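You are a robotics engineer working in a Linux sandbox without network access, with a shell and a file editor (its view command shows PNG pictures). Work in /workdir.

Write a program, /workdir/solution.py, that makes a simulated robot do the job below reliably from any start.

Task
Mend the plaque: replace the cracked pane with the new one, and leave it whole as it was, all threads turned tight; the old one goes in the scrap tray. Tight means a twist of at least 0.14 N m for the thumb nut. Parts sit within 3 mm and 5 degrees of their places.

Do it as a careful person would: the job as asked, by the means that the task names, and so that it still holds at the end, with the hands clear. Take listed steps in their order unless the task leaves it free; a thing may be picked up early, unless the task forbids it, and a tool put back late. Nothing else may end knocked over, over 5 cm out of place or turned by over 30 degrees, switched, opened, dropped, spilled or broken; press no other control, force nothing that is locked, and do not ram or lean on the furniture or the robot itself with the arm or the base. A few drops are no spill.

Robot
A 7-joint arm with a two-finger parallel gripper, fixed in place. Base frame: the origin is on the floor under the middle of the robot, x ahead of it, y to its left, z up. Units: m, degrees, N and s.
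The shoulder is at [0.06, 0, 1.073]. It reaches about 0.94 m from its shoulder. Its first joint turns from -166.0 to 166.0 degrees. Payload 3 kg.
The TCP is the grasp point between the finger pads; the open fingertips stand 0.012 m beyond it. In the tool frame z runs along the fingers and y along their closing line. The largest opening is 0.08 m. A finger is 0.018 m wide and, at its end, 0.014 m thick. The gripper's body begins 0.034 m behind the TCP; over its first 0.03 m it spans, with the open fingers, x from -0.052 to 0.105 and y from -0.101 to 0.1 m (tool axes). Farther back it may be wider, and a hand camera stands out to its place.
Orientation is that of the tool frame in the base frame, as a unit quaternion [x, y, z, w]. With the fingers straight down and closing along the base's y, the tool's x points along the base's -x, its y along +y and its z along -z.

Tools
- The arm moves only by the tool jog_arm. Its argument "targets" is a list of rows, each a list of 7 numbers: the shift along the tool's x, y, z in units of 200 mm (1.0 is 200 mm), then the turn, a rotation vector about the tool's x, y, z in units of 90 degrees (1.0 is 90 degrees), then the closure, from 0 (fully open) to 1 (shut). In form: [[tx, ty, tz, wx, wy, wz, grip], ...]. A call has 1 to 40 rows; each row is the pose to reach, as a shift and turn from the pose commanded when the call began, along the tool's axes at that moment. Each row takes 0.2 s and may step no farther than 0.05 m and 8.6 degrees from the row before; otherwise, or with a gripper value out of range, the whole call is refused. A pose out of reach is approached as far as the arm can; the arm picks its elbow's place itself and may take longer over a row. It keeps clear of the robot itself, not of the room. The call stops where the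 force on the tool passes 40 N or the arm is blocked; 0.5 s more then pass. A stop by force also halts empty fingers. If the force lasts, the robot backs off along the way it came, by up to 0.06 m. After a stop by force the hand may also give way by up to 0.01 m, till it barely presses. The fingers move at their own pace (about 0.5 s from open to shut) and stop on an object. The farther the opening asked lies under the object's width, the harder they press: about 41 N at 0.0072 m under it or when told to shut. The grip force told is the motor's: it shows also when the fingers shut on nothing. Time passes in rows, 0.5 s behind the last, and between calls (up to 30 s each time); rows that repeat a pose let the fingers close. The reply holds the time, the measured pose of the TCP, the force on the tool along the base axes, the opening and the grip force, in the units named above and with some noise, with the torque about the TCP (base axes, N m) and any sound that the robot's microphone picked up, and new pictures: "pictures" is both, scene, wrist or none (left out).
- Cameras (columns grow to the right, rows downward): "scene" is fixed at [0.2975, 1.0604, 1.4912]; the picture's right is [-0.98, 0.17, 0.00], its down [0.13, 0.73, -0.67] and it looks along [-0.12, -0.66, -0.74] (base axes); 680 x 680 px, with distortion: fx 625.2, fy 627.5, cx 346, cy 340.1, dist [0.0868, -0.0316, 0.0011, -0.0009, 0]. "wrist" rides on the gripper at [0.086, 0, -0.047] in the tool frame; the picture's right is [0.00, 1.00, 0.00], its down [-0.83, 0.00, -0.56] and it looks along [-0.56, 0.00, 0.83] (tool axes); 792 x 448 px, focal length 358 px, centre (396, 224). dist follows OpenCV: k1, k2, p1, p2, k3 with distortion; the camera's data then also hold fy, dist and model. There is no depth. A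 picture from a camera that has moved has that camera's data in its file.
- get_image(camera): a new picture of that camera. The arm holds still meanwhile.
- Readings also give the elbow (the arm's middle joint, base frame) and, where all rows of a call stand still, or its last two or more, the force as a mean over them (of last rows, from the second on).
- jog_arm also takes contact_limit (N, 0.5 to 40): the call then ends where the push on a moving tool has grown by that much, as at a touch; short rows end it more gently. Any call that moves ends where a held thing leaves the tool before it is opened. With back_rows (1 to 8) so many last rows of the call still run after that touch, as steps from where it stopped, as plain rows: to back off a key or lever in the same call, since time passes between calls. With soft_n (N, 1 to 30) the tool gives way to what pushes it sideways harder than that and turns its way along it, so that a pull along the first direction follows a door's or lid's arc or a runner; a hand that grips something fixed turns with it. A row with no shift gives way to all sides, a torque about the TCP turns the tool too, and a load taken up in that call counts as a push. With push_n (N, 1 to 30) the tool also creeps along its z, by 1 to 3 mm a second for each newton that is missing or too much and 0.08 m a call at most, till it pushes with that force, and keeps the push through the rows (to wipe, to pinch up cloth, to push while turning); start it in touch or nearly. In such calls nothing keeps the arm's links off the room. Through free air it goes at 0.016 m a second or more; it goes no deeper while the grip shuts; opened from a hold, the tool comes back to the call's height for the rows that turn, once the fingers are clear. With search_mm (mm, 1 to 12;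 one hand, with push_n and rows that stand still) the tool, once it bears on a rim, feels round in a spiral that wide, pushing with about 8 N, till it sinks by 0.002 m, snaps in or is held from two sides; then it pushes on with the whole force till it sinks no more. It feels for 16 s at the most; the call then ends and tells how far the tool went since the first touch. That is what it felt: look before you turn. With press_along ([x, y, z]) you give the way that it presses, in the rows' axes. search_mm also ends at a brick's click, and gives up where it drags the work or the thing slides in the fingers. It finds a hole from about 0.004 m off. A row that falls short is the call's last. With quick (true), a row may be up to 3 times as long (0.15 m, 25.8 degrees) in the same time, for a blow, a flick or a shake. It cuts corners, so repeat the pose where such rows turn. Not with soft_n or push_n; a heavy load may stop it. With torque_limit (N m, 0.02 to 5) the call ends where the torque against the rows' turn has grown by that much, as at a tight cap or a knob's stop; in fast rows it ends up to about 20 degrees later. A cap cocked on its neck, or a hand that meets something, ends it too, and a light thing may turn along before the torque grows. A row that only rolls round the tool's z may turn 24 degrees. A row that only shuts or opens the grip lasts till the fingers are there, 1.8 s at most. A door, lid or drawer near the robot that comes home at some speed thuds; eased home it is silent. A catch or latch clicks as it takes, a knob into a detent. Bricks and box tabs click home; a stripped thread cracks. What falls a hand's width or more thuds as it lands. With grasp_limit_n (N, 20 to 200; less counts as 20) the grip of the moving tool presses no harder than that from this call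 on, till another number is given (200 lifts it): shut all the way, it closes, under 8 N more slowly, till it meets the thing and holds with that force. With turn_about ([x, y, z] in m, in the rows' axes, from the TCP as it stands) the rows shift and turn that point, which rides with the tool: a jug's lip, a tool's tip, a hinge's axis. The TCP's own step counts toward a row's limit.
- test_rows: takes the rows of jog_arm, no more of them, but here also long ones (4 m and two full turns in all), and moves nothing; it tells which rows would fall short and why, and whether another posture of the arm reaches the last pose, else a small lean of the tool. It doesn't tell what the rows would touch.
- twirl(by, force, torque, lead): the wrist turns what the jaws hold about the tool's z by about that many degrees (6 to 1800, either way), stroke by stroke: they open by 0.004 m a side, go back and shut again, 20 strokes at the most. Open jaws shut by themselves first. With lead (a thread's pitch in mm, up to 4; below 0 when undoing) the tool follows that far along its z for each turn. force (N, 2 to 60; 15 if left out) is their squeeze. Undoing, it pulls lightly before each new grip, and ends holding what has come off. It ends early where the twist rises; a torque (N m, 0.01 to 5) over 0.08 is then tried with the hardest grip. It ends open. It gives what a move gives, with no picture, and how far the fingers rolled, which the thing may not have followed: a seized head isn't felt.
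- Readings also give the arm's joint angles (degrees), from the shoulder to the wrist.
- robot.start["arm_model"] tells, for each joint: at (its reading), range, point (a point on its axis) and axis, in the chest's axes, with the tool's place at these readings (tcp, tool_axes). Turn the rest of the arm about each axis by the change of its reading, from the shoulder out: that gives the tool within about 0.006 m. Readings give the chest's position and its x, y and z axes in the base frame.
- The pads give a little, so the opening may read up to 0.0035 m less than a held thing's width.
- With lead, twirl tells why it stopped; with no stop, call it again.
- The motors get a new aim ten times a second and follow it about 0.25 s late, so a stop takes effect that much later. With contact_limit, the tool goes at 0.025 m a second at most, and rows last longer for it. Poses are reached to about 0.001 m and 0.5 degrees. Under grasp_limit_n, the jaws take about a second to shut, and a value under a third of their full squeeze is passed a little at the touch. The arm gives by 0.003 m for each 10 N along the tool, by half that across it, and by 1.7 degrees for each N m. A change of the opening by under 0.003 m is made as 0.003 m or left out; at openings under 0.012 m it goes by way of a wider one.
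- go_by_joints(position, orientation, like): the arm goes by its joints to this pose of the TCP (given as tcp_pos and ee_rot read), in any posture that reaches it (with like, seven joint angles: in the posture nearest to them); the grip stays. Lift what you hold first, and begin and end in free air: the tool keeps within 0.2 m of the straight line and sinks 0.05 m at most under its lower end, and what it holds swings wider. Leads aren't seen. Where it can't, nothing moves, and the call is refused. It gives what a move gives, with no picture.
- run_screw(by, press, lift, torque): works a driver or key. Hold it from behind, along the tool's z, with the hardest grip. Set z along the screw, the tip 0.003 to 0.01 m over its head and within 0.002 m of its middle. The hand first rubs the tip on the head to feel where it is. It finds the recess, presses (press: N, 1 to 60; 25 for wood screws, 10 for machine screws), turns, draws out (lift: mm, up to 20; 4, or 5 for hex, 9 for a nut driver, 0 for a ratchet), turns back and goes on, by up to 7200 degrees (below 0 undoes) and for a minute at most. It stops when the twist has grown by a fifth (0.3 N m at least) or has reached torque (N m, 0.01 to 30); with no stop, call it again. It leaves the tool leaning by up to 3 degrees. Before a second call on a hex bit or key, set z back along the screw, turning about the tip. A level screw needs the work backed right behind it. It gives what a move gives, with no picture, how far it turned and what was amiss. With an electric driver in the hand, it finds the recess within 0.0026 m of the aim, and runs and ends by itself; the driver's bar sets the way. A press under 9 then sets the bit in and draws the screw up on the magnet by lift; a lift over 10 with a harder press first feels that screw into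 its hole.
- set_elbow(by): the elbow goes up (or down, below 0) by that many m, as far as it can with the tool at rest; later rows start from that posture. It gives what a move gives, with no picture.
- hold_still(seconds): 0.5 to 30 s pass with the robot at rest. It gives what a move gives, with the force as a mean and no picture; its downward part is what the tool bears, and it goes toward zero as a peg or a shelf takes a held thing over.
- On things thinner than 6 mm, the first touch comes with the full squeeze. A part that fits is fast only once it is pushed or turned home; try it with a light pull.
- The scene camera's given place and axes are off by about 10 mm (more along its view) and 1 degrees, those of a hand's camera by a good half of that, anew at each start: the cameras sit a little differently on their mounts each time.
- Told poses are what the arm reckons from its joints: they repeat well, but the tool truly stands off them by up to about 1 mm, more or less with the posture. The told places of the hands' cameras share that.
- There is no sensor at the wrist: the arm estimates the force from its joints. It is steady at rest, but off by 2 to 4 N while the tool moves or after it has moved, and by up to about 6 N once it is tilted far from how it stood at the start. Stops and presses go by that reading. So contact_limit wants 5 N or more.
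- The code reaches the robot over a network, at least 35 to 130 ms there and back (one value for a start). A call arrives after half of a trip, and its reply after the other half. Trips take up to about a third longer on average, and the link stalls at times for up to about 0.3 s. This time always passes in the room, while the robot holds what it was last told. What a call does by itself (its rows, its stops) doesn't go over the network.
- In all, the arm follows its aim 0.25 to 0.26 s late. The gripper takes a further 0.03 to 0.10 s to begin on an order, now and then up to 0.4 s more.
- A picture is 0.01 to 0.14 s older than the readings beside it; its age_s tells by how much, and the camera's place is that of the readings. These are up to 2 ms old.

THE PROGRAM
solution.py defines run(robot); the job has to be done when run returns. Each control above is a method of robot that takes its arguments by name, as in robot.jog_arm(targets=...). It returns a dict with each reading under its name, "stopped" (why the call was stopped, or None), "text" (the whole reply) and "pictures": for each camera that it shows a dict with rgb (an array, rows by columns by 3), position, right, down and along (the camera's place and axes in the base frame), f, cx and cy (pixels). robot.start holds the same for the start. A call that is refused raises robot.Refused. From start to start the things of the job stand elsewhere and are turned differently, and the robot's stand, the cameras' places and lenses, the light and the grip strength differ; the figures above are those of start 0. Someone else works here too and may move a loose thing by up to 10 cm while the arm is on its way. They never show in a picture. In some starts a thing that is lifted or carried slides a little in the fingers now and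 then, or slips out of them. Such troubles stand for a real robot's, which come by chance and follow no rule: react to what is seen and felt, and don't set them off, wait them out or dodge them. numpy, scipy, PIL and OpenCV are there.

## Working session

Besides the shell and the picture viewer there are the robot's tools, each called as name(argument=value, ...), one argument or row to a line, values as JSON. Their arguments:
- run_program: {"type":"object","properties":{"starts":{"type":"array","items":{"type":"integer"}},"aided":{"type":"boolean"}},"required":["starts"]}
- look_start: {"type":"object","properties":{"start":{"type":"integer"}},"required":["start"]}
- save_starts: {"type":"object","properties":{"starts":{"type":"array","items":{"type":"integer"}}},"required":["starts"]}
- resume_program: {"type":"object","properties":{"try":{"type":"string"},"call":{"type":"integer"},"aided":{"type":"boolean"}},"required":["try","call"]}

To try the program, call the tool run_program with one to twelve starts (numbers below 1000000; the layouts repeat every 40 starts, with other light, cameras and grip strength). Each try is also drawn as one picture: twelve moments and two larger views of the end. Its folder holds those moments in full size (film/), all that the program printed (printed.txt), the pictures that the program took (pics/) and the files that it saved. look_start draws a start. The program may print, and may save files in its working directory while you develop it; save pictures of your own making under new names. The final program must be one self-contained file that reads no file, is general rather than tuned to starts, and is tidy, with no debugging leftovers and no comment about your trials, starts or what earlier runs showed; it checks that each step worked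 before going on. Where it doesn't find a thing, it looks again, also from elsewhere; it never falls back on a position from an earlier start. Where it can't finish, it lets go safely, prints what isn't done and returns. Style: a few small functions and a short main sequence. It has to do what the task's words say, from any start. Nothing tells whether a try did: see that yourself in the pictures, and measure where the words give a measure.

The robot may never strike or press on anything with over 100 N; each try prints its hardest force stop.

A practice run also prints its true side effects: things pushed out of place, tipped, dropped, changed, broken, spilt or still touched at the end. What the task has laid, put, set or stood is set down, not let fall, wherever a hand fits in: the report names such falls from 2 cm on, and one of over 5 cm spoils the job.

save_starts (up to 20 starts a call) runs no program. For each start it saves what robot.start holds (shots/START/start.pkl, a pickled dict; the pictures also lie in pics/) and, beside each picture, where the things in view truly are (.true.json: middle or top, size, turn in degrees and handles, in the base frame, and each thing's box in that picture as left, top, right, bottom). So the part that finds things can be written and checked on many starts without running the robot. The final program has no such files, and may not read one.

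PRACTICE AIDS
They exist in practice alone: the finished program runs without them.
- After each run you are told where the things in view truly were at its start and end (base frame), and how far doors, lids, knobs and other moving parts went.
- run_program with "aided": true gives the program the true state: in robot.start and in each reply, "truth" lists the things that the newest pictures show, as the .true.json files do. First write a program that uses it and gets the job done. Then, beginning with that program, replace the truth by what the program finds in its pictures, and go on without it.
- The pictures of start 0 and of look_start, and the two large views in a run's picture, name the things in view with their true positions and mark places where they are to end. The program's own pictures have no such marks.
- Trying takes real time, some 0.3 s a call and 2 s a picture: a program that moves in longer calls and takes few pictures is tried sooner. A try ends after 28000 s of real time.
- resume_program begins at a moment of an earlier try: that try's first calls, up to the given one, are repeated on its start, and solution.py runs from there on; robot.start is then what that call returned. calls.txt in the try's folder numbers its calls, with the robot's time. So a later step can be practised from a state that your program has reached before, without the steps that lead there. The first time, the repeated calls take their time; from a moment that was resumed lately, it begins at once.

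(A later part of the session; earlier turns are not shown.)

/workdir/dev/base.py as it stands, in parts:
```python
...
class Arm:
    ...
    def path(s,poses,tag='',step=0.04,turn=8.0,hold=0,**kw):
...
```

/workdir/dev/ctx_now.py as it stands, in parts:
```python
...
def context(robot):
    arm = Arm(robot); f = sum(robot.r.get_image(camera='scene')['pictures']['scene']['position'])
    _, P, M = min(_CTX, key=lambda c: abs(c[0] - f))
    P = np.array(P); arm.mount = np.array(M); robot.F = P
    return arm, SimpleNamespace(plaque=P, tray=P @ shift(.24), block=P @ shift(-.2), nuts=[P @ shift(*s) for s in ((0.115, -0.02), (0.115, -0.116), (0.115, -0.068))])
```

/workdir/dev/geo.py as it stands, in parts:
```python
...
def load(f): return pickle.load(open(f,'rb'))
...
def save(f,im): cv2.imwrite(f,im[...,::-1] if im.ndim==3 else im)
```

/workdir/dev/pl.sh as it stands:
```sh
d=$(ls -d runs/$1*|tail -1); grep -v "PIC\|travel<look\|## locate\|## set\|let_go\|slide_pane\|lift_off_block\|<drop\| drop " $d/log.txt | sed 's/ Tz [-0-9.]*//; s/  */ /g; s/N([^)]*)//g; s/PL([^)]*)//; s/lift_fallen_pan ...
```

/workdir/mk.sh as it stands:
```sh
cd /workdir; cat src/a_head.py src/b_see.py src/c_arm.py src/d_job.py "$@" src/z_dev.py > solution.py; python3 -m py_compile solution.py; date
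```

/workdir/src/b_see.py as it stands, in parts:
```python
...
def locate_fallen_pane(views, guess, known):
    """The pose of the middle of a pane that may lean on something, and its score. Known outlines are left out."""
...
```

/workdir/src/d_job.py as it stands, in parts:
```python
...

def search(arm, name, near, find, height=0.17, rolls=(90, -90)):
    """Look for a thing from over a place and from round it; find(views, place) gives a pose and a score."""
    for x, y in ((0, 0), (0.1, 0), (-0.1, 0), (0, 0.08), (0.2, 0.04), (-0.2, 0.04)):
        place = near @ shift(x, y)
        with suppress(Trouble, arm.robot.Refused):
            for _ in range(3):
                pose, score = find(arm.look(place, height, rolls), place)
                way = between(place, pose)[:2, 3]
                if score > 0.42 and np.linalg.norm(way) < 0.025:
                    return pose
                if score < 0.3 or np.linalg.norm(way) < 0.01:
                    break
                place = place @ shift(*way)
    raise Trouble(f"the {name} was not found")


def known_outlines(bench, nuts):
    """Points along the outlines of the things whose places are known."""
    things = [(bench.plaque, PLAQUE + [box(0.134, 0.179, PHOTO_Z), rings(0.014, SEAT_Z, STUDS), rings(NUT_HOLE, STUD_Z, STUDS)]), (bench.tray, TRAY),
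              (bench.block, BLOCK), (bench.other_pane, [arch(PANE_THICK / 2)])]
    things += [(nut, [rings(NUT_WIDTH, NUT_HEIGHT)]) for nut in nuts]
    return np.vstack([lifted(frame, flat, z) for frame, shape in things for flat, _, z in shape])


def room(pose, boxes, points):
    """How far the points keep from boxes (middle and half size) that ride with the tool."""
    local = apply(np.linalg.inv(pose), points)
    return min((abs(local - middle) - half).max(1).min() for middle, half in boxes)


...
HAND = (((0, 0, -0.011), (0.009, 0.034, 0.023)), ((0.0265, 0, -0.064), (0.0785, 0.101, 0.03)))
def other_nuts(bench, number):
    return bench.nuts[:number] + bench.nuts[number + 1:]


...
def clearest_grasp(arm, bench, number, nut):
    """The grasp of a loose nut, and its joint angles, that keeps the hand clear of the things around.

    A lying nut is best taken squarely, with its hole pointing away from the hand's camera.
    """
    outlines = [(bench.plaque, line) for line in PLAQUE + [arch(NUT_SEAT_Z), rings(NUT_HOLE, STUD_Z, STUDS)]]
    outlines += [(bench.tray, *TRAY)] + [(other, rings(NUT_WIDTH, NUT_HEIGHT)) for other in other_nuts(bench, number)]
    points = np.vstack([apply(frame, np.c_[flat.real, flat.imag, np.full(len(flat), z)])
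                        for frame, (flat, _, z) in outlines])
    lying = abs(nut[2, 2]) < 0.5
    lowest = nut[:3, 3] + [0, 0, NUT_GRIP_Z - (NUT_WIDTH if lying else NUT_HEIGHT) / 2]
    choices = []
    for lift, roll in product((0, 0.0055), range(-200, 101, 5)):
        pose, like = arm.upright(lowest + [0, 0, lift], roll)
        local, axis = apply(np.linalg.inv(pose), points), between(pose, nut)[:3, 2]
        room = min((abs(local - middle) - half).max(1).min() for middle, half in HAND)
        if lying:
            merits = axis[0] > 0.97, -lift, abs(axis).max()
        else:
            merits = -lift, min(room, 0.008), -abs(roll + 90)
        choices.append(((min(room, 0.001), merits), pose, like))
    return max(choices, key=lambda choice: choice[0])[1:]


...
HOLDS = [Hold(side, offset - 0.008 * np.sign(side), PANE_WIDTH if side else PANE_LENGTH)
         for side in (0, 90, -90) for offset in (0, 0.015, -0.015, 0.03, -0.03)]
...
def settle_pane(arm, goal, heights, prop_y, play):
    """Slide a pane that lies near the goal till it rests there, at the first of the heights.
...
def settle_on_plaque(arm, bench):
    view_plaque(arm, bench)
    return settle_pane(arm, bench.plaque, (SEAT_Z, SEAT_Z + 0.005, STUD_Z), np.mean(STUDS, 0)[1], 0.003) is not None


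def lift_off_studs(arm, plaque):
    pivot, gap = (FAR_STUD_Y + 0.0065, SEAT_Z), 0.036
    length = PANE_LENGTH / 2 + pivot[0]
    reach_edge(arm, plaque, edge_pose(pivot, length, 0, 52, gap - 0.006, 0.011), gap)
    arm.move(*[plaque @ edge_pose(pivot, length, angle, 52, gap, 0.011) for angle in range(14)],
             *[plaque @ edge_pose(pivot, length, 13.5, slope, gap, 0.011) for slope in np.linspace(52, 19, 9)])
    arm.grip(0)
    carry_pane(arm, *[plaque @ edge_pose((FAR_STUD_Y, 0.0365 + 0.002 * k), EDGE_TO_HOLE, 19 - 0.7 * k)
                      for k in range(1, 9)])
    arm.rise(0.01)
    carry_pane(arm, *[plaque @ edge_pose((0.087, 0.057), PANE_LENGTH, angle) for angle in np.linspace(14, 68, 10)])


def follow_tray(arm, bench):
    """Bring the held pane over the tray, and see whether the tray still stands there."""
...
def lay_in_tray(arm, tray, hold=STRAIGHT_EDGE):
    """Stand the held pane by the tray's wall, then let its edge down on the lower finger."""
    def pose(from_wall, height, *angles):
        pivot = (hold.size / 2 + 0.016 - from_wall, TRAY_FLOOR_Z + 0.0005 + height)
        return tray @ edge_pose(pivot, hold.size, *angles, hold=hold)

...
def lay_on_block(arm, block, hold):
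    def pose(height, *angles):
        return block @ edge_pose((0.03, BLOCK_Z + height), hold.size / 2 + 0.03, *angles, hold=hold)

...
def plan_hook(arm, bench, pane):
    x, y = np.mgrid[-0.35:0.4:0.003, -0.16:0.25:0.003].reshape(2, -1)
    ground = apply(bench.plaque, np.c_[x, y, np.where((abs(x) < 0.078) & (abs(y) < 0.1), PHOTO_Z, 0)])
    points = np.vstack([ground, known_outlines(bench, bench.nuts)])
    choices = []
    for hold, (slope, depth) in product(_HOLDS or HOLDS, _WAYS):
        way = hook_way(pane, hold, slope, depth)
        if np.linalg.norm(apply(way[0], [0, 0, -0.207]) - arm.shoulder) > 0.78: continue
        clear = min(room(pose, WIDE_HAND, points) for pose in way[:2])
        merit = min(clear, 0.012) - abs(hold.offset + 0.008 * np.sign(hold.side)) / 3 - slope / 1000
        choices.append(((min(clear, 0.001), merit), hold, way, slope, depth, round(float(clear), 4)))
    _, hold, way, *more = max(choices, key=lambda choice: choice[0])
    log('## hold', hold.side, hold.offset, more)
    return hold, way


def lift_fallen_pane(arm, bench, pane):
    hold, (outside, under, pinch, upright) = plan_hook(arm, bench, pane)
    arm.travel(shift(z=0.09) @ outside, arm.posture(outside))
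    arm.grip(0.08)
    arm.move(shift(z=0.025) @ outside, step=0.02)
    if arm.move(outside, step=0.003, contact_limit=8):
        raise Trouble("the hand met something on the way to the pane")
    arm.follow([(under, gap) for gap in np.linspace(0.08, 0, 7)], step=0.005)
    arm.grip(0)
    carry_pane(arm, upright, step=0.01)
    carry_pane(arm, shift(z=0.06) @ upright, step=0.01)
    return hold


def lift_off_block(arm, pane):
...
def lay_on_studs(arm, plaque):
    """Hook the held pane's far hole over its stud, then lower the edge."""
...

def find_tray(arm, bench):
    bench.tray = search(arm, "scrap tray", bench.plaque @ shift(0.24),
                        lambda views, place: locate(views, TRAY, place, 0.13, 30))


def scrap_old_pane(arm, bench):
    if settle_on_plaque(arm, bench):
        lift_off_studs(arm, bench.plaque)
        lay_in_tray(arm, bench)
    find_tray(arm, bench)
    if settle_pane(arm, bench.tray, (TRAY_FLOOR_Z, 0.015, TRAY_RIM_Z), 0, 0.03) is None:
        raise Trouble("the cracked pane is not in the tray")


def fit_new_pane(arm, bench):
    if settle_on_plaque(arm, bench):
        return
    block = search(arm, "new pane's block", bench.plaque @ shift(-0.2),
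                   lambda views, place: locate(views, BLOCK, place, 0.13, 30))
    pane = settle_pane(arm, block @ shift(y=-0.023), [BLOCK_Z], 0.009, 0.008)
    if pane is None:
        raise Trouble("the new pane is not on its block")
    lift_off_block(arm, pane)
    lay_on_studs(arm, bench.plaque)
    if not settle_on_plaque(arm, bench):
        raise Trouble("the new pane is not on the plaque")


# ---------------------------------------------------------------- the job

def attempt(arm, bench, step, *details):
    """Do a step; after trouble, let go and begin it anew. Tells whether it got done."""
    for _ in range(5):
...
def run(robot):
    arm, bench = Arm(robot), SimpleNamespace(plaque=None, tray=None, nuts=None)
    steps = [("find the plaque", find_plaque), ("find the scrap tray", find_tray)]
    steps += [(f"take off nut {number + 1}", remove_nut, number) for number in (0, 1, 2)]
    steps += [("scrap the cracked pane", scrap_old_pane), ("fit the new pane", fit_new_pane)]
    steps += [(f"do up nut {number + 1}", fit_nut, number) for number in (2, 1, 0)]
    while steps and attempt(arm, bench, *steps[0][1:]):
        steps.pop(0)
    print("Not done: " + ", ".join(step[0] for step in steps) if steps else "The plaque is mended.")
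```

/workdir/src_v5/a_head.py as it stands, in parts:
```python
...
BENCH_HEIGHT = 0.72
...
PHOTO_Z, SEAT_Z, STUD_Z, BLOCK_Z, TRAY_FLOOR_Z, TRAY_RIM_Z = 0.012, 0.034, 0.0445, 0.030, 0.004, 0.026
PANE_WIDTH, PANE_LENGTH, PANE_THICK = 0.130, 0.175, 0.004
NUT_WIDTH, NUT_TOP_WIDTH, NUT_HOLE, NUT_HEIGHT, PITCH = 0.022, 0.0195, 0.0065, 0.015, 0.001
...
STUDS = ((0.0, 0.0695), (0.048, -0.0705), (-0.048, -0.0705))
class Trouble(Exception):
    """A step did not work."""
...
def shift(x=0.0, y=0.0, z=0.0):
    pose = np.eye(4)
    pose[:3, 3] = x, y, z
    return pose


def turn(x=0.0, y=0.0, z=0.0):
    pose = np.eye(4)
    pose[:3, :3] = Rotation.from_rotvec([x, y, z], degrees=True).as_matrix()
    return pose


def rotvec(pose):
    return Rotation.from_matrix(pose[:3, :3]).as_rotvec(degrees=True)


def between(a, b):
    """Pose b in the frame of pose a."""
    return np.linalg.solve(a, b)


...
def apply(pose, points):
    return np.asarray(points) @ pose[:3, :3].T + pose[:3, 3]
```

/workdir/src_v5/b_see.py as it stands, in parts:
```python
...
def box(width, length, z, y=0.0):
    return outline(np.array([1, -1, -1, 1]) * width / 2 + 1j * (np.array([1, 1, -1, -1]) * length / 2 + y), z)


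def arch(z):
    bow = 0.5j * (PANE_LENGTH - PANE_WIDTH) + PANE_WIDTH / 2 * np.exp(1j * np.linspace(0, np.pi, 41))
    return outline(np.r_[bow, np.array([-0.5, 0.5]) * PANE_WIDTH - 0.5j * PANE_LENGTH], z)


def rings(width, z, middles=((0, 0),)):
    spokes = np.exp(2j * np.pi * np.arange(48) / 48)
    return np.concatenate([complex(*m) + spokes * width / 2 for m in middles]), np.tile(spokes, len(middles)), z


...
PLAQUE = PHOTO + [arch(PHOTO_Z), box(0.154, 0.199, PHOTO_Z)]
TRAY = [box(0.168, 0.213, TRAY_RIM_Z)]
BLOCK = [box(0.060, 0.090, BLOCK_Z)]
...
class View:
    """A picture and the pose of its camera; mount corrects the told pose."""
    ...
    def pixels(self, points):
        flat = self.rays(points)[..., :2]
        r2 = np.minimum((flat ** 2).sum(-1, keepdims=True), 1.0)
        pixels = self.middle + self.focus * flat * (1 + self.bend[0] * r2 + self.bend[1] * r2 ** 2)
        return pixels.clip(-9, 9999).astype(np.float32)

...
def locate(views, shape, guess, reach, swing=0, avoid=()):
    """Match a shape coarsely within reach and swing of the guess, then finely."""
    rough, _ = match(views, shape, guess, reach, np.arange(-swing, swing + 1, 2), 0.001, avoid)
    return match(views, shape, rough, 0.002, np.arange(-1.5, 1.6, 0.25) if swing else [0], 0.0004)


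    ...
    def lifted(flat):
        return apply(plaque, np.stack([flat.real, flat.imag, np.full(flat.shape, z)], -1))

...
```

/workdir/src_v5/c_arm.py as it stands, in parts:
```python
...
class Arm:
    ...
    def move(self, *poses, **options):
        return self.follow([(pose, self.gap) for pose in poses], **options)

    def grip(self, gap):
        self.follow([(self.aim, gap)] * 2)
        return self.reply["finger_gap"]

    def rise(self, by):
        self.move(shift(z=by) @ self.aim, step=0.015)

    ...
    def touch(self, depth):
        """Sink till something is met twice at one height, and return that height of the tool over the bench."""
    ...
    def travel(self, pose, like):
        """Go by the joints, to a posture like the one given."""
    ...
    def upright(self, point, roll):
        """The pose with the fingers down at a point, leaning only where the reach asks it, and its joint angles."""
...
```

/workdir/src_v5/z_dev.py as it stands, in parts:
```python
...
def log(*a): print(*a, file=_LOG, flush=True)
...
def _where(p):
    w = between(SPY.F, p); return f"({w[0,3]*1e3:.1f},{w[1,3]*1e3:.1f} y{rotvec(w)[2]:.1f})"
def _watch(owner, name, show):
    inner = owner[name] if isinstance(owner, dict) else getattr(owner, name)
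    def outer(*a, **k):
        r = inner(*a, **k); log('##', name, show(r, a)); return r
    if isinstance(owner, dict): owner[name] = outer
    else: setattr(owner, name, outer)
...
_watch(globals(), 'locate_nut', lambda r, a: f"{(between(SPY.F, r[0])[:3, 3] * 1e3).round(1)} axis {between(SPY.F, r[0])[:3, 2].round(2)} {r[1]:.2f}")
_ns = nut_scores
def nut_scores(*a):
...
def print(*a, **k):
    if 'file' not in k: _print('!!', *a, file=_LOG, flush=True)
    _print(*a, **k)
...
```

```bash
cd /workdir && sh dev/pl.sh 047
```

```text
 >> NEW(-200.2,-0.7,32 y0 t0 h4)   OLD(-60.5,73.4,25 y-9 t21 h50)  TR(239.6,1.0,13 y0 t0 h26)
## true [-60. 73. 25.] -9.0 21 [ 0. -22. -9.] 0.49
## hold 90 -0.023 [33, 0.015, 0.001]
18 travel<LF go_b t423 [-12.7 43. 170.1] F [-1. 2. -1.] g 36.0 0 q 9 46 45 104 42 40 -28 
19 grip<LF [-13. 42.9 169.9] F [-1. 2. -1.] g 79.9 0 q 9 46 45 104 42 40 -28 
20 LF [-12.8 41.6 104.7] F [-2. 1. -1.] g 79.9 0 q 11 54 43 102 41 37 -32 
21 LF [-12.6 42.5 79.7] F [-1. 1. -2.] g 79.9 0 q 12 57 42 100 40 36 -33 
22 LF [-28.2 44.7 79.5] F [-2. 1. -3.] g 3.6 36 q 13 58 42 100 41 35 -32 
 >> OLD(-79.6,76.9,41 y-9 t35 h78)
23 grip<LF [-28.1 44.8 79.6] F [-1. 1. -3.] g 3.6 36 q 13 58 42 100 41 35 -32 
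24 carry_pane<LF [-35.9 45.9 91.6] F [ 1. 1. -0.] g 3.6 36 q 21 51 36 101 36 32 -22 
 >> OLD(-81.0,76.9,45 y-10 t43 h91)
25 carry_pane<LF [-36.1 45.1 150.6] F [-1. 1. -4.] g 3.6 36 q 20 43 37 104 36 35 -18 
 >> OLD(-79.6,75.4,103 y-10 t45 h97)
26 carry_pane<lay_in_tray [228.7 -22.9 130.7] F [-1. -0. -1.] g 3.6 36 q 6 34 25 109 20 50 -30 
 >> OLD(195.8,0.8,72 y-2 t60 h116)
27 lay_in_tray [229.3 -23. 119.3] F [0. 0. 2.] g 3.6 36 q 6 36 25 109 20 49 -31 
 >> OLD(195.1,0.1,61 y-1 t59 h114)
28 grip<lay_in_tray [229.2 -23.4 118.2] F [ 0. -0. -1.] g 49.7 0 q 6 36 25 109 19 48 -31 
 >> OLD(202.8,0.9,53 y0 t48 h100)
29 lay_in_tray [257.5 -23.5 36.3] F [ 1. -1. -1.] g 59.8 0 q 10 45 20 106 14 40 -31 
 >> OLD(216.3,1.6,12 y-1 t5 h15) TR(233.2,0.3,13 y-1 t0 h26)
30 lay_in_tray [267.2 -23. 36.5] F [-2. -1. 0.] g 59.8 0 q 10 45 19 105 13 41 -31 
 >> OLD(216.3,1.6,6 y-1 t0 h4)
31 rise<lay_in_tray [267.3 -23.1 156. ] F [0. 0. 0.] g 59.8 0 q 7 31 22 108 15 52 -28 
```

```bash
cd /workdir && python3 - <<'E'
s=open('src/d_job.py').read()

# search: acceptance level as a parameter
s=s.replace('''def search(arm, name, near, find, height=0.17, rolls=(90, -90)):''','''def search(arm, name, near, find, height=0.17, rolls=(90, -90), sure=0.42):''')
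s=s.replace("if score > 0.42 and np.linalg.norm(way) < 0.025:","if score > sure and np.linalg.norm(way) < 0.025:")
s=s.replace("if score < 0.3 or np.linalg.norm(way) < 0.01:","if score < 0.7 * sure or np.linalg.norm(way) < 0.01:")

a=s.index('def known_outlines'); b=s.index('def room(')
s=s[:a]+'''def find_tray(arm, bench):
    bench.tray = search(arm, "scrap tray", bench.plaque @ shift(0.24),
                        lambda views, place: locate(views, TRAY, place, 0.13, 30))


def find_block(arm, bench):
    bench.block = search(arm, "new pane's block", bench.plaque @ shift(-0.2),
                         lambda views, place: locate(views, BLOCK, place, 0.13, 30))


def known_outlines(bench, nuts, panes=()):
    """Points along the outlines of the things whose places are known."""
    things = [(bench.plaque, PLAQUE + BARE_STUDS), (bench.tray, TRAY), (bench.block, BLOCK)]
    things += [(nut, [rings(NUT_WIDTH, NUT_HEIGHT)]) for nut in nuts] + [(pane, [arch(PANE_THICK)]) for pane in panes]
    return np.vstack([lifted(frame, flat, z) for frame, shape in things for flat, _, z in shape])


'''+s[b:]

a=s.index('    outlines = [(bench.plaque, line)'); b=s.index('    lying = abs(nut[2, 2])')
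s=s[:a]+'''    points = known_outlines(bench, other_nuts(bench, number), [bench.plaque @ shift(z=SEAT_Z)])
'''+s[b:]
a=s.index('        local, axis = apply('); b=s.index('    return max(choices, key=lambda choice: choice[0])[1:]')
s=s[:a]+'''        clear, axis = room(pose, HAND, points), between(pose, nut)[:3, 2]
        if lying:
            merits = axis[0] > 0.97, -lift, abs(axis).max()
        else:
            merits = -lift, min(clear, 0.008), -abs(roll + 90)
        choices.append(((min(clear, 0.001), merits), pose, like))
'''+s[b:]

a=s.rindex('def find_tray'); b=s.index('# ---------------------------------------------------------------- the job')
s=s[:a]+'''def scrap_old_pane(arm, bench):
    if settle_on_plaque(arm, bench):
        lift_off_studs(arm, bench.plaque)
        follow_tray(arm, bench)
        lay_in_tray(arm, bench.tray)
    elif not settle_in_tray(arm, bench):
        lay_in_tray(arm, bench.tray, lift_fallen_pane(arm, bench, bench.block @ shift(z=BLOCK_Z)))
    if not settle_in_tray(arm, bench):
        raise Trouble("the cracked pane is not in the tray")


def fit_new_pane(arm, bench):
    if settle_on_plaque(arm, bench):
        return
    pane = settle_on_block(arm, bench)
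    if pane is None:
        lay_on_block(arm, bench.block, lift_fallen_pane(arm, bench, bench.scrap @ shift(z=TRAY_FLOOR_Z)))
        pane = settle_on_block(arm, bench)
    if pane is None:
        raise Trouble("the new pane is not on its block")
    lift_off_block(arm, pane)
    lay_on_studs(arm, bench.plaque)
    if not settle_on_plaque(arm, bench):
        raise Trouble("the new pane is not on the plaque")


'''+s[b:]

s=s.replace('''def lift_off_studs(arm, plaque):''','''def settle_in_tray(arm, bench):
    find_tray(arm, bench)
    bench.scrap = settle_pane(arm, bench.tray, (TRAY_FLOOR_Z, 0.015, TRAY_RIM_Z), 0, 0.03)
    return bench.scrap is not None


def settle_on_block(arm, bench):
    """Slide the new pane forward on its block, till the hand has room under its edge. Returns its pose."""
    find_block(arm, bench)
    return settle_pane(arm, bench.block @ shift(y=-0.023), [BLOCK_Z], 0.009, 0.008)


def lift_off_studs(arm, plaque):''')

s=s.replace('''def lift_fallen_pane(arm, bench, pane):
    hold, (outside''','''def lift_fallen_pane(arm, bench, other_pane):
    known = known_outlines(bench, bench.nuts, [other_pane])
    pane = search(arm, "fallen pane", bench.plaque @ shift(y=0.03),
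                  lambda views, place: locate_fallen_pane(views, place, known), 0.2, (90, 0, -90, -180), 0.37)
    hold, (outside''')
s=s.replace("SimpleNamespace(plaque=None, tray=None, nuts=None)","SimpleNamespace(plaque=None, tray=None, block=None, nuts=None, scrap=None)")
s=s.replace('''("find the scrap tray", find_tray)]''','''("find the scrap tray", find_tray), ("find the new pane", find_block)]''')
s=s.replace("product(_HOLDS or HOLDS, _WAYS)","product(HOLDS, ((33, 0.015), (38, 0.015), (43, 0.017), (48, 0.018)))")
open('src/d_job.py','w').write(s)

s=open('src/b_see.py').read()
s=s.replace("TRAY = [box(0.168","BARE_STUDS = [box(0.134, 0.179, PHOTO_Z), rings(0.014, SEAT_Z, STUDS), rings(NUT_HOLE, STUD_Z, STUDS)]\nTRAY = [box(0.168")
open('src/b_see.py','w').write(s)

s=open('src/z_dev.py').read()
s=s.replace("_ns = nut_scores","""if 'locate_fallen_pane' in globals(): _watch(globals(), 'locate_fallen_pane', lambda r, a: f"from {_where(a[1])} {(between(SPY.F, r[0])[:3, 3] * 1e3).round(1)} rot {rotvec(between(SPY.F, r[0])).round()} {r[1]:.2f}")
_ns = nut_scores""")
open('src/z_dev.py','w').write(s)
E
cat > dev/e16.py <<'E'
def run(robot):
    arm, bench = context(robot)
    bench.scrap = bench.plaque @ shift(.24, .023)
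    attempt(arm, bench, scrap_old_pane)
E
cat > dev/e17.py <<'E'
def run(robot):
    arm, bench = context(robot)
    settle_in_tray(arm, bench)
    attempt(arm, bench, fit_new_pane)
E
cat > dev/pl.sh <<'E'
d=$(ls -d runs/$1*|tail -1); grep -v "PIC\|travel<look\|## set\|let_go\|lift_off_block\|<drop\| drop \|## fit_photo\|## locate z26\|rise<\|grip<slide\|travel<slide\|touch<slide\|lay_on_studs" $d/log.txt | sed 's/ Tz [-0-9.]*//; s/  */ /g; s/N([^)]*)//g; s/PL([^)]*)//; s/lift_fallen_pane/LF/; s/ jog_ t[0-9]*//; s/<scrap_old_p[a-z]*//; s/<fit_new_p[a-z]*//' | grep -v ">> *$" | cut -c1-170
E
grep -n "hold_still" runs/032_start1046/calls.txt | head -3; sed -n 160,172p runs/032_start1046/calls.txt; head -3 runs/036_start1046/calls.txt
./mk.sh dev/ctx_now.py dev/e16.py
```

```text
160:160 502.0 s hold_still
180:180 540.6 s hold_still
200:200 577.8 s hold_still
160 502.0 s hold_still
161 503.3 s jog_arm
162 505.1 s jog_arm
163 506.4 s jog_arm
164 509.9 s go_by_joints
165 510.1 s get_image
166 515.1 s go_by_joints
167 515.2 s get_image
168 516.2 s go_by_joints
169 516.3 s get_image
170 521.4 s go_by_joints
171 521.5 s get_image
172 526.3 s go_by_joints
1 0.1 s get_image
2 5.1 s go_by_joints
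3 5.2 s get_image
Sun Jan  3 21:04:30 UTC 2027
```

resume_program(
  try="035_start2014",
  call=111,
  aided=true,
)

```text
start 2014: the program ran to its end; ended at 1192 s after 263 calls; force stops 0; side effects: none; picture: runs/048_start2014/film.png
truly, at the start (base frame, m): new pane middle [0.297, 0.778, 0.752], turned -45.0 degrees; thumb nut middle [0.355, 0.621, 0.765], turned -45.0 degrees; thumb nut middle [0.423, 0.553, 0.765], turned -45.0 degrees; thumb nut middle [0.487, 0.685, 0.765], turned -45.0 degrees; cracked pane middle [0.438, 0.636, 0.756], turned -45.0 degrees; scrap top [0.608, 0.467, 0.724], turned -45.0 degrees; scrap tray middle [0.608, 0.467, 0.733], turned -45.0 degrees
truly, at the end (base frame, m): new pane middle [0.297, 0.778, 0.752], turned -45.0 degrees; thumb nut middle [0.471, 0.507, 0.727], turned -104.0 degrees; thumb nut middle [0.437, 0.474, 0.727], turned -101.0 degrees; thumb nut middle [0.506, 0.541, 0.727], turned -102.0 degrees; cracked pane middle [0.549, 0.626, 0.741], turned -9.0 degrees; scrap top [0.609, 0.466, 0.724], turned -45.0 degrees; scrap tray middle [0.609, 0.466, 0.733], turned -45.0 degrees; arched plaque middle [0.439, 0.637, 0.742], turned -45.0 degrees; large picture frame middle [0.746, 0.746, 0.727], turned 138.0 degrees; grey frame glass middle [0.746, 0.746, 0.727], turned 138.0 degrees; spotted backing board middle [0.746, 0.746, 0.724], turned 138.0 degrees; brass hanger middle [0.776, 0.232, 0.735], turned -45.0 degrees
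truly, parts that move: left steel tab turns from 0 (shut) to 100 (open) degrees: 100 at the start, 100 to 100 on the way, 100 at the end
scrap_old_pane: the pane is not in the fingers
scrap_old_pane: the hand met something on the way to the pane
scrap_old_pane: the pane is not in the fingers
scrap_old_pane: the hand met something on the way to the pane
scrap_old_pane: the hand met something on the way to the pane
```

```bash
cd /workdir && sh dev/pl.sh 048 | head -90
```

```text
 >> NEW(-199.8,1.0,32 y-0 t0 h4)    OLD(133.9,2.2,25 y30 t8 h33)  TR(241.4,0.8,13 y-0 t0 h26)
## locate z34 (2.1,-2.3 y1.2) 0.24
## locate z39 (2.9,-0.3 y1.2) 0.21
## locate z44 (13.5,2.3 y0.2) 0.21
## locate z4 (257.7,-7.9 y-0.1) 0.23
## locate z15 (248.9,-4.0 y-0.6) 0.23
## locate_fallen_pane from (0.0,30.5 y0.2) [ 23.8 -70.2 13.7] rot [ 7. -3. 3.] 0.22
## locate_fallen_pane from (100.0,30.8 y0.2) [132.1 2.5 27.7] rot [ -4. -10. 30.] 0.40
## locate_fallen_pane from (132.1,2.5 y0.2) [132.9 1.5 27.1] rot [-2. -8. 30.] 0.47
## hold 0 0.015 [48, 0.018, 0.0016]
41 travel<LF go_b t522 [180. -50.8 146.4] F [-1. -2. 2.] g 36.0 0 q 28 36 17 125 -4 -23 -118 
42 grip<LF [179.9 -50.7 146.5] F [-1. -2. 2.] g 80.0 0 q 28 36 17 125 -4 -23 -118 
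43 LF [179.7 -50.4 81.4] F [-1. -1. 2.] g 80.0 0 q 30 46 14 120 -5 -28 -119 
44 LF [179.8 -50.9 56.8] F [-2. -1. 2.] g 79.8 0 q 31 50 13 118 -5 -30 -119 
45 LF [172.7 -37.9 55.8] F [-2. -2. 2.] g 0.0 30 q 32 51 13 115 -4 -28 -118 
 >> OLD(112.7,32.0,23 y34 t7 h28)
46 grip<LF [172.4 -37.9 56. ] F [-2. -2. 2.] g 0.0 31 q 32 51 13 115 -4 -28 -118 
47 carry_pane<LF [161.7 -18.6 134.5] F [-3. -2. 1.] g 0.0 31 q 32 42 14 117 -5 -24 -115 
!! scrap_old_pane: the pane is not in the fingers
## locate z34 (2.6,-3.1 y2.2) 0.24
## locate z39 (3.4,-4.2 y1.0) 0.20
## locate z44 (13.5,4.2 y0.5) 0.20
## locate z4 (257.3,-8.3 y-0.0) 0.24
## locate z15 (253.7,-4.5 y-0.0) 0.20
## locate_fallen_pane from (-0.0,30.7 y0.2) [ 19.4 -73.6 4.5] rot [ 4. 2. -2.] 0.24
## locate_fallen_pane from (100.0,31.2 y0.2) [112. 30.4 26.2] rot [-1. -7. 33.] 0.39
## hold 0 -0.03 [48, 0.018, -0.0099]
84 travel<LF go_b t633 [125. -43.6 138.1] F [-1. -0. 2.] g 36.0 0 q 36 38 12 122 -4 -23 -115 
85 grip<LF [125.1 -43.5 138. ] F [-2. -0. 2.] g 79.8 0 q 36 38 13 122 -4 -23 -115 
86 LF [124.5 -43.1 73.2] F [-1. -2. 1.] g 79.8 0 q 38 48 10 118 -5 -28 -115 
87 LF [125.5 -43.8 56.1] F [-0. -2. 2.] g 79.7 0 q 39 50 10 116 -5 -29 -115 stopped in row 9: the force on the tool changed by as much as was asked; the commanded pose no
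!! scrap_old_pane: the hand met something on the way to the pane
 >> OLD(107.8,44.0,22 y32 t6 h27)
## locate z34 (3.2,-3.1 y2.8) 0.24
## locate z39 (2.3,0.2 y0.8) 0.20
## locate z44 (13.3,2.9 y0.5) 0.20
## locate z4 (257.9,-6.9 y0.0) 0.23
## locate z15 (249.3,-3.3 y0.0) 0.22
## locate_fallen_pane from (-0.2,30.6 y0.3) [59.9 72. 22.4] rot [ 7. -0. -28.] 0.26
## locate_fallen_pane from (59.9,72.0 y0.3) [106.7 44.2 24.9] rot [-3. -6. 32.] 0.37
## locate_fallen_pane from (106.7,44.2 y0.3) [107.5 42.1 25.9] rot [-1. -6. 32.] 0.41
## hold 0 0.03 [48, 0.018, -0.0075]
132 travel<LF go_b t772 [169.3 0. 142.9] F [-2. -1. 2.] g 36.0 0 q 31 42 13 113 -14 -17 -109 
133 grip<LF [169.4 0.1 142.9] F [-2. -1. 2.] g 79.5 0 q 31 42 13 113 -14 -17 -109 
134 LF [169.8 -0.5 77.6] F [-1. -2. 1.] g 79.5 0 q 34 51 10 109 -14 -22 -109 
135 LF [169.5 0.3 55.1] F [-3. -0. 5.] g 79.5 0 q 35 54 9 106 -14 -22 -109 
136 LF [161.2 12.3 53.2] F [-2. -3. 1.] g 0.0 33 q 36 56 9 103 -13 -22 -109 
 >> OLD(85.9,70.2,21 y36 t5 h24)
137 grip<LF [161.2 12.3 53.2] F [-2. -3. 1.] g 0.0 32 q 36 56 9 103 -13 -22 -109 
138 carry_pane<LF [149.1 31.4 136.2] F [-2. -1. 2.] g 0.0 33 q 34 47 12 105 -15 -18 -106 
!! scrap_old_pane: the pane is not in the fingers
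## locate z34 (2.4,-2.1 y1.9) 0.23
## locate z39 (13.8,6.8 y0.1) 0.23
## locate z44 (13.6,5.8 y-0.1) 0.19
## locate z4 (227.8,-7.9 y-0.1) 0.25
## locate z15 (249.4,-4.3 y0.4) 0.23
## locate_fallen_pane from (-0.4,30.7 y0.4) [64.4 68.6 17.5] rot [ 4. -1. -30.] 0.28
## locate_fallen_pane from (64.4,68.6 y0.4) [79.4 68.1 6.9] rot [14. -5. 13.] 0.30
## locate_fallen_pane from (79.4,68.1 y0.4) [86.1 73.4 29.4] rot [-14. 14. -9.] 0.29
## locate_fallen_pane from (99.6,31.3 y0.4) [206.7 4.5 39.7] rot [ 9. -9. 8.] 0.29
## locate_fallen_pane from (206.7,4.5 y0.4) [243.3 1.3 26.7] rot [ 4. -0. 3.] 0.40
## locate_fallen_pane from (243.3,1.3 y0.4) [249.8 3.8 33.5] rot [-2. 3. -2.] 0.43
## hold -90 0.023 [48, 0.018, 0.0003]
207 travel<LF go_b t1036 [203.3 -17.5 147.7] F [-0. -1. 1.] g 36.0 0 q 75 64 -37 63 -6 82 13 
208 grip<LF [203.1 -17.5 147.6] F [-0. -1. 1.] g 79.8 0 q 75 64 -37 63 -6 82 13 
209 LF [203.1 -18. 82.4] F [-0. -1. 2.] g 79.8 0 q 73 70 -35 60 -5 79 16 
210 LF [203.3 -17.2 62.3] F [-1. -1. 3.] g 79.8 0 q 72 72 -34 59 -4 78 16 stopped in row 9: the force on the tool changed by as much as was asked; the commanded pose now 
 >> OLD(85.9,70.2,23 y36 t8 h24)
!! scrap_old_pane: the hand met something on the way to the pane
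 >> OLD(85.2,70.9,24 y36 t9 h25)
 >> OLD(85.9,71.6,21 y36 t5 h24)
## locate z34 (1.8,-2.1 y1.6) 0.22
## locate z39 (-3.3,9.7 y5.6) 0.19
## locate z44 (13.5,10.0 y-0.4) 0.23
## locate z4 (227.8,-8.4 y0.1) 0.27
## locate z15 (249.4,-3.6 y-0.4) 0.23
## locate_fallen_pane from (-0.4,30.7 y0.4) [62.6 69.7 16.6] rot [ 5. -3. -30.] 0.28
## locate_fallen_pane from (62.6,69.7 y0.4) [78.7 68.8 5.8] rot [14. -7. 12.] 0.30
## locate_fallen_pane from (78.7,68.8 y0.4) [85.5 70.8 23.9] rot [-2. -6. 35.] 0.41
## hold 0 0.03 [48, 0.018, -0.0056]
255 travel<LF go_b t1182 [149.8 32.5 141.9] F [-2. -2. 1.] g 36.3 0 q 30 46 15 105 -19 -12 -108 
256 grip<LF [149.8 32.6 141.9] F [-2. -2. 1.] g 79.8 0 q 30 46 16 105 -19 -12 -108 
257 LF [148.9 32.1 77.3] F [-3. -2. 2.] g 79.8 0 q 33 55 12 100 -19 -16 -108 
258 LF [149.8 32.1 64.3] F [-2. -2. 1.] g 79.8 0 q 34 56 12 99 -19 -17 -108 stopped in row 8: the force on the tool changed by as much as was asked; the commanded pose no
!! scrap_old_pane: the hand met something on the way to the pane
```

```bash
cd /workdir && cat > dev/e18.py <<'E'
def level(pane):
    return shift(*pane[:2, 3], BENCH_HEIGHT) @ turn(z=np.angle(complex(*pane[:2, 0]), deg=True))
def run(robot):
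    arm, bench = context(robot)
    find_tray(arm, bench)
    known = known_outlines(bench, bench.nuts, [bench.block @ shift(z=BLOCK_Z)])
    pane = search(arm, "fallen pane", bench.plaque @ shift(.12, 0.01),
                  lambda views, place: locate_fallen_pane(views, place, known), 0.2, (90, 0, -90, -180), 0.37)
    pose, like = arm.upright(pane[:3, 3] + [0, 0, 0.006], 0)
    arm.travel(shift(z=0.07) @ pose, like)
    arm.grip(0.024)
    arm.move(shift(z=0.018) @ pose, step=0.02)
    arm.touch(0.035)
    a = arm.aim; way = between(level(pane), bench.tray); rel = between(level(pane), a)
    for k in range(1, 6):
        g = level(pane) @ shift(*way[:3, 3] * k / 5) @ turn(*rotvec(way) * k / 5) @ rel
        arm.aim = arm.aim.copy(); arm.aim[2, 3] = g[2, 3]
        arm.move(g, step=0.003, swing=2, push_n=8)
    arm.rise(0.06)
    settle_in_tray(arm, bench)
E
./mk.sh dev/ctx_now.py dev/e18.py
```

```text
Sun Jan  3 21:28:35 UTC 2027
```

resume_program(
  try="035_start2014",
  call=111,
  aided=true,
)

```text
start 2014: the program ran to its end; ended at 495 s after 48 calls; force stops 0; side effects: none; picture: runs/049_start2014/film.png
truly, at the start (base frame, m): new pane middle [0.297, 0.778, 0.752], turned -45.0 degrees; thumb nut middle [0.355, 0.621, 0.765], turned -45.0 degrees; thumb nut middle [0.423, 0.553, 0.765], turned -45.0 degrees; thumb nut middle [0.487, 0.685, 0.765], turned -45.0 degrees; cracked pane middle [0.438, 0.636, 0.756], turned -45.0 degrees; scrap top [0.608, 0.467, 0.724], turned -45.0 degrees; scrap tray middle [0.608, 0.467, 0.733], turned -45.0 degrees
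truly, at the end (base frame, m): new pane middle [0.297, 0.778, 0.752], turned -45.0 degrees; thumb nut middle [0.471, 0.507, 0.727], turned -104.0 degrees; thumb nut middle [0.437, 0.474, 0.727], turned -101.0 degrees; thumb nut middle [0.506, 0.541, 0.727], turned -102.0 degrees; cracked pane middle [0.592, 0.502, 0.745], turned -34.0 degrees; scrap top [0.629, 0.445, 0.724], turned -51.0 degrees; scrap tray middle [0.629, 0.445, 0.733], turned -51.0 degrees; brass hanger middle [0.776, 0.232, 0.735], turned -45.0 degrees; arched plaque middle [0.438, 0.637, 0.742], turned -45.0 degrees; large picture frame middle [0.746, 0.746, 0.727], turned 138.0 degrees; grey frame glass middle [0.746, 0.746, 0.727], turned 138.0 degrees; spotted backing board middle [0.746, 0.746, 0.724], turned 138.0 degrees
```

```bash
cd /workdir && sed -i 's| s/N(\[^)\]\*)//g;||' dev/pl.sh; sh dev/pl.sh 049 | head -50
```

```text
 >> NEW(-199.8,1.0,32 y-0 t0 h4) N(114.8,-67.8,7 y-59 t0 h15) N(114.1,-115.1,7 y-56 t0 h15) N(115.5,-19.0,7 y-57 t0 h15) OLD(133.9,2.2,25 y30 t8 h33) TR(241.4,0.8,13 y-0 
## locate_fallen_pane from (120.0,10.0 y-0.0) [133.4 1.2 27.8] rot [-2. -9. 30.] 0.44
13 travel go_b t421 [133.1 1.6 104.1] F [-1. -1. 1.] g 36.0 0 q 54 48 -7 84 7 49 -4 
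14 grip [133.1 1.5 104.1] F [-1. -1. 1.] g 24.0 0 q 54 48 -7 84 7 49 -4 
15 [133.8 1.3 51.9] F [-1. -1. 2.] g 24.0 0 q 54 54 -6 82 7 45 -4 
16 touch [133.4 1.6 41.9] F [-1. -2. 4.] g 23.8 0 q 54 55 -6 81 7 44 -4 stopped in row 15: the force on the tool changed by as much as was asked; the commanded pose now l
17 touch [133.6 1.7 41.8] F [-1. -2. 4.] g 23.8 0 q 54 55 -6 81 7 44 -3 stopped in row 6: the force on the tool changed by as much as was asked; the commanded pose now li
18 [153.6 1.9 41.3] F [-3. -1. 7.] g 24.0 0 q 53 55 -7 81 8 44 0 
 >> OLD(150.2,2.9,28 y28 t0 h4) TR(242.8,0.8,13 y-1 t0 h26)
19 [176.1 1.6 41.1] F [-4. -2. 9.] g 24.2 1 q 52 55 -8 81 9 44 4 
 >> OLD(165.7,4.3,28 y29 t0 h4) TR(253.4,-1.4,13 y-3 t0 h26)
20 [197.6 1.7 41.1] F [-2. -2. 7.] g 24.2 1 q 51 55 -9 81 11 44 7 
 >> OLD(177.8,6.5,28 y27 t0 h4) TR(264.7,-1.4,13 y-5 t0 h26)
21 [221.1 0.7 40.3] F [-1. -2. 8.] g 24.0 0 q 50 55 -10 82 12 44 11 
 >> OLD(189.1,9.3,29 y27 t13 h50) TR(273.2,0.0,13 y-6 t0 h26)
22 [241.6 0.1 36.3] F [-2. -3. 8.] g 24.0 0 q 49 56 -11 81 13 44 15 
 >> OLD(211.0,12.8,24 y15 t12 h40)
23 rise [241.1 0.3 95.1] F [-1. -1. 2.] g 24.0 0 q 50 49 -12 84 12 48 15 
 >> OLD(211.7,12.1,24 y14 t12 h40)
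## locate z4 (286.0,-10.5 y-6.0) 0.27
## locate z15 (286.7,-5.5 y-6.2) 0.28
38 slide_pane<settle_pane<settle_in_tray [281.3 0.5 54.4] F [ 0. -2. 2.] g 24.0 0 q 32 54 7 80 -8 46 4 
42 slide_pane<settle_pane<settle_in_tray [266.4 0.2 29.3] F [-4. -4. 11.] g 24.3 2 q 32 57 7 80 -8 44 4 
 >> OLD(203.9,15.6,25 y11 t13 h42) TR(270.4,0.0,13 y-6 t0 h26)
 >> OLD(203.9,14.2,25 y11 t13 h42)
## locate z4 (282.1,-8.1 y-4.3) 0.27
## locate z15 (283.0,-4.8 y-5.8) 0.25
```

```bash
cd /workdir && cat dev/fp5.py; cat dev/base.py | head -30; for d in runs/03[6-9]* runs/04[0-5]* runs/04[7-9]*; do echo $d $(ls $d/*.pkl 2>/dev/null | wc -l); done; nproc
```

```text
import sys
sys.path.insert(0,'/workdir/dev')
from fp import *
foot=shift(0.06,0,.72)
v=without_red(View(load('runs/032_start1043/pics/001_scene.png')))
print(match([v],PLAQUE,shift(.438,.566,.72),0.05,range(0,360,5),0.0025))
im=np.nan_to_num(v.plan(shift(.6,.45,.72),PHOTO_Z,400,0.001)).astype(np.uint8)
Image.fromarray(im[::-1]).save('pics/m1043.png')
import numpy as np, cv2, pickle
from scipy.spatial.transform import Rotation as Rot
np.set_printoptions(precision=4,suppress=True,linewidth=150)
def Rz(d): return Rot.from_euler('z',d,degrees=True).as_matrix()
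def Rx(d): return Rot.from_euler('x',d,degrees=True).as_matrix()
def Ry(d): return Rot.from_euler('y',d,degrees=True).as_matrix()
D=Rz(180)@np.array([[0,1,0],[1,0,0],[0,0,-1.]]).T   # camera on the near side
LOG=open('log.txt','w')
def log(*a): print(*a,file=LOG,flush=True)
SKIP=('t:','tcp_pos','ee_rot','contact_force','ft_torque','finger_gap','grasp_force','joint angles','elbow','chest','joints allow')
class Arm:
    def __init__(s,robot,O,B):
        s.r=robot; s.O=O; s.B=B; s.grip=1-robot.start['finger_gap']/0.08; s.n=-1; s.take(robot.start,'start')
        if robot.start['grasp_force']>5: s.grip=1
    def take(s,r,tag=''):
        s.last=r; s.n+=1
        s.p=s.B.T@(np.array(r['tcp_pos'],float)-s.O); s.R=s.B.T@Rot.from_quat(r['ee_rot']).as_matrix()
        log(s.n,tag,'t',r['t'],s.p,'z',s.R[:,2].round(3),'F',(s.B.T@r['contact_force']).round(1),'T',r['ft_torque'],'gap',r['finger_gap'],r['grasp_force'],'q',[round(v) for v in r['joint angles']],'|'.join(l for l in r['text'].split('\n') if not l.startswith(SKIP)))
        return r
    def path(s,poses,tag='',step=0.04,turn=8.0,hold=0,**kw):
        rows=[];p0,R0=s.p,s.R
        for p,R,gap in poses:
            if gap is not None: s.grip=1-gap/0.08
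            rv=Rot.from_matrix(R0.T@R).as_rotvec(degrees=True)
            n=max(1,int(np.ceil(max(np.linalg.norm(p-p0)/step,np.linalg.norm(rv)/turn))))
            rows+=[(p0+(p-p0)*k/n,R0@Rot.from_rotvec(rv*k/n,degrees=True).as_matrix(),s.grip) for k in range(1,n+1)]
            p0,R0=p,R
        rows+=[rows[-1]]*hold
        p0,R0=s.p,s.R
        for i in range(0,len(rows),40):
runs/036_start1046 9
runs/037_start2014 9
runs/038_start2023 9
runs/039_start2019 4
runs/040_start2019 34
runs/041_start2019 8
runs/042_start2019 11
runs/043_start2019 14
runs/044_start2019 11
runs/045_start2023 11
runs/047_start2023 11
runs/048_start2014 108
runs/049_start2014 14
2
```

```bash
cd /workdir && cat > dev/fs.py <<'E'
import sys, glob, pickle, time
src=''.join(open(f'/workdir/src/{n}.py').read() for n in ('a_head','b_see','c_arm','d_job'))
exec(src); exec(open('/workdir/dev/ctx_now.py').read())
np.set_printoptions(precision=3,suppress=True,linewidth=200)
def groups(pattern):
    for d in sorted(glob.glob(pattern)):
        P=[(f,pickle.load(open(f,'rb'))) for f in sorted(glob.glob(d+'/[0-9]*.pkl'))]
        P=[(f,p) for f,p in P if 'tcp' in p and abs(p['tcp'][2]-.92)<.004 and p['rgb'].shape[1]==792]
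        i=0
        while i+4<=len(P):
            g=P[i:i+4]
            if np.ptp([p['tcp'][:2] for _,p in g],0).max()<.006:
                i+=4; yield d,g[0][0],[p for _,p in g]
            else: i+=1
def setup(d,ps):
    F=ps[0]['F']; M=np.array(min(_CTX,key=lambda c:abs(np.array(c[1])-F).sum())[2])
    T={}; nuts=[]
    for p in ps:
        for t in p['truth'] or []:
            T[t['name']]=t
            if t['name']=='thumb nut': nuts.append(shift(*t['centre'][:2],.72))
    fr=lambda t,z=.72: shift(*t['centre'][:2],z)@turn(z=t['yaw'])
    bench=SimpleNamespace(plaque=F,tray=fr(T['scrap tray']) if 'scrap tray' in T else F@shift(.24),block=F@shift(-.2),nuts=nuts)
    old='2014' in d or '2023' in d or 'old' in d
    me,ot=('cracked pane','new pane') if old else ('new pane','cracked pane')
    other=[fr(T[ot],T[ot]['centre'][2]-.002)] if ot in T else []
    place=F@shift(*apply(np.linalg.inv(F),ps[0]['tcp'])[:2])
    return F,[View(p,M,345) for p in ps],bench,other,place,T.get(me)
if __name__=='__main__':
  for pat in sys.argv[1:]:
    for d,f,ps in groups('/workdir/runs/'+pat+'*'):
        F,views,bench,other,place,t=setup(d,ps)
        t0=time.time(); pose,score=locate_fallen_pane(views,place,known_outlines(bench,bench.nuts,other))
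        c=apply(np.linalg.inv(F),t['centre'])*1e3 if t else np.full(3,999.); w=between(F,pose)
        print(f[14:17],f[-7:-4],'from',(between(F,place)[:2,3]*1e3).round(),'true',c.round(),t and t['tilt'],'err',(w[:3,3]*1e3-c).round(1),'tilt',round(np.degrees(np.arccos(pose[2,2]))),'%.2f'%score,'OK' if abs(w[:3,3]*1e3-c).max()<6 else '--',round(time.time()-t0),flush=True)
E
export OMP_NUM_THREADS=1; (python3 dev/fs.py 036 037 038 039 040 041 042 043 044 045 > /tmp/a.txt 2>&1 &) ; python3 dev/fs.py 048 > /tmp/b.txt 2>&1; sleep 100; cat /tmp/a.txt /tmp/b.txt
```

```text
036 002 from [-59.  30.] true [-1.  0. 36.] 0 err [-24.9 -74.6 -31.5] tilt 5 0.26 -- 19
036 011 from [-1.  1.] true [-1.  0. 36.] 0 err [ 18.9 -77.7 -29.1] tilt 11 0.22 -- 19
037 002 from [60. 30.] true [134.   2.  25.] 8 err [-2.2  0.6  2.6] tilt 10 0.39 OK 19
037 011 from [134.   3.] true [134.   2.  25.] 8 err [ 0.7 -0.6  3.6] tilt 7 0.47 OK 23
038 002 from [60. 30.] true [-60.  73.  25.] 21 err [122.5  -1.   26.2] tilt 18 0.24 -- 21
038 011 from [-60.  74.] true [-60.  73.  25.] 21 err [0.7 1.1 0.9] tilt 21 0.52 OK 20
040 021 from [-63.  40.] true [-82.  30.  11.] 9 err [0.9 0.  3.2] tilt 7 0.46 OK 20
040 030 from [-82.  30.] true [-82.  30.  11.] 9 err [ 0.3 -0.7  3. ] tilt 7 0.46 OK 18
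040 050 from [-90.  40.] true [-81.  35.  11.] 8 err [-5.7  1.5  5.5] tilt 17 0.39 OK 19
040 059 from [-81.  35.] true [-81.  35.  11.] 8 err [-1.8  0.5  4.2] tilt 13 0.41 OK 21
040 079 from [-90.  40.] true [-81.  40.  11.] 8 err [-2.8  0.5  3.7] tilt 13 0.43 OK 19
040 088 from [-81.  40.] true [-81.  40.  11.] 8 err [-2.7  0.2  3.3] tilt 13 0.41 OK 20
045 002 from [-7. 40.] true [-60.  73.  25.] 21 err [-0.2  2.2  2.3] tilt 22 0.47 OK 20
045 011 from [-61.  74.] true [-60.  73.  25.] 21 err [-0.5  0.7  2.6] tilt 22 0.52 OK 19
048 018 from [ 0. 31.] true [134.   2.  25.] 8 err [-112.4  -75.2  -19.4] tilt 5 0.22 -- 24
048 026 from [98. 30.] true [134.   2.  25.] 8 err [-1.8  0.5  2.6] tilt 10 0.40 OK 22
048 034 from [132.   3.] true [134.   2.  25.] 8 err [-1.  -0.6  2.1] tilt 9 0.47 OK 25
048 069 from [ 0. 31.] true [113.  32.  23.] 7 err [ -93.4 -105.5  -18.5] tilt 5 0.24 -- 21
048 077 from [101.  31.] true [113.  32.  23.] 7 err [-0.1 -0.8  3.2] tilt 6 0.39 OK 20
048 109 from [-1. 30.] true [108.  44.  22.] 6 err [-47.5  28.4  -0.5] tilt 7 0.26 -- 20
048 117 from [61. 72.] true [108.  44.  22.] 6 err [-0.2 -0.   2.4] tilt 7 0.38 OK 19
048 125 from [107.  44.] true [108.  44.  22.] 6 err [-0.5 -1.8  4.2] tilt 8 0.40 OK 18
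048 160 from [-0. 31.] true [86. 70. 21.] 5 err [-21.3  -1.5  -3.5] tilt 4 0.28 -- 18
048 168 from [64. 68.] true [86. 70. 21.] 5 err [ -7.5  -1.9 -16.1] tilt 16 0.30 -- 16
048 176 from [81. 68.] true [86. 70. 21.] 5 err [ -6.7  -2.5 -14. ] tilt 14 0.28 -- 19
048 184 from [100.  31.] true [86. 70. 21.] 5 err [121.  -77.   16.4] tilt 18 0.29 -- 18
048 192 from [207.   5.] true [86. 70. 21.] 5 err [154.  -67.1  11.4] tilt 8 0.41 -- 18
048 200 from [243.   1.] true [86. 70. 21.] 5 err [162.9 -68.5   8.5] tilt 6 0.43 -- 18
048 232 from [-1. 31.] true [86. 72. 21.] 5 err [-23.7  -1.5  -4.2] tilt 6 0.28 -- 19
048 240 from [62. 69.] true [86. 72. 21.] 5 err [3.9 3.6 3.7] tilt 8 0.33 OK 19
048 248 from [79. 69.] true [86. 72. 21.] 5 err [-0.1 -0.6  2.9] tilt 6 0.41 OK 17
```

```bash
cd /workdir && cat > dev/fs2.py <<'E'
import sys; sys.path.insert(0,'/workdir/dev')
from fs import *
from PIL import Image
for d,f,ps in groups('/workdir/runs/048*'):
    if f[-7:-4]=='200':
        print([t for t in ps[0]['truth'] if 'scrap' in t['name']])
        F,views,bench,other,place,t=setup(d,ps)
        pose,score=locate_fallen_pane(views,place,known_outlines(bench,bench.nuts,other))
        ims=[]
        for v in views:
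            im=np.nan_to_num(v.rgb*1.5).clip(0,255).astype(np.uint8)
            for px in v.pixels(lifted(pose,arch(0)[0][::8],0)).round().astype(int).tolist(): cv2.circle(im,px,1,(0,255,0),-1)
            ims.append(im)
        Image.fromarray(np.vstack([np.hstack(ims[:2]),np.hstack(ims[2:])])).save('pics/decoy.png')
E
python3 dev/fs2.py
```

```text
[{'name': 'scrap', 'top': [0.609, 0.466, 0.724], 'size': [0.164, 0.209], 'yaw': -45.0}, {'name': 'scrap tray', 'centre': [0.609, 0.466, 0.733], 'size': [0.17, 0.215, 0.026], 'yaw': -45.0, 'tilt': 0, 'foot_top_z': [0.72, 0.746]}]
```

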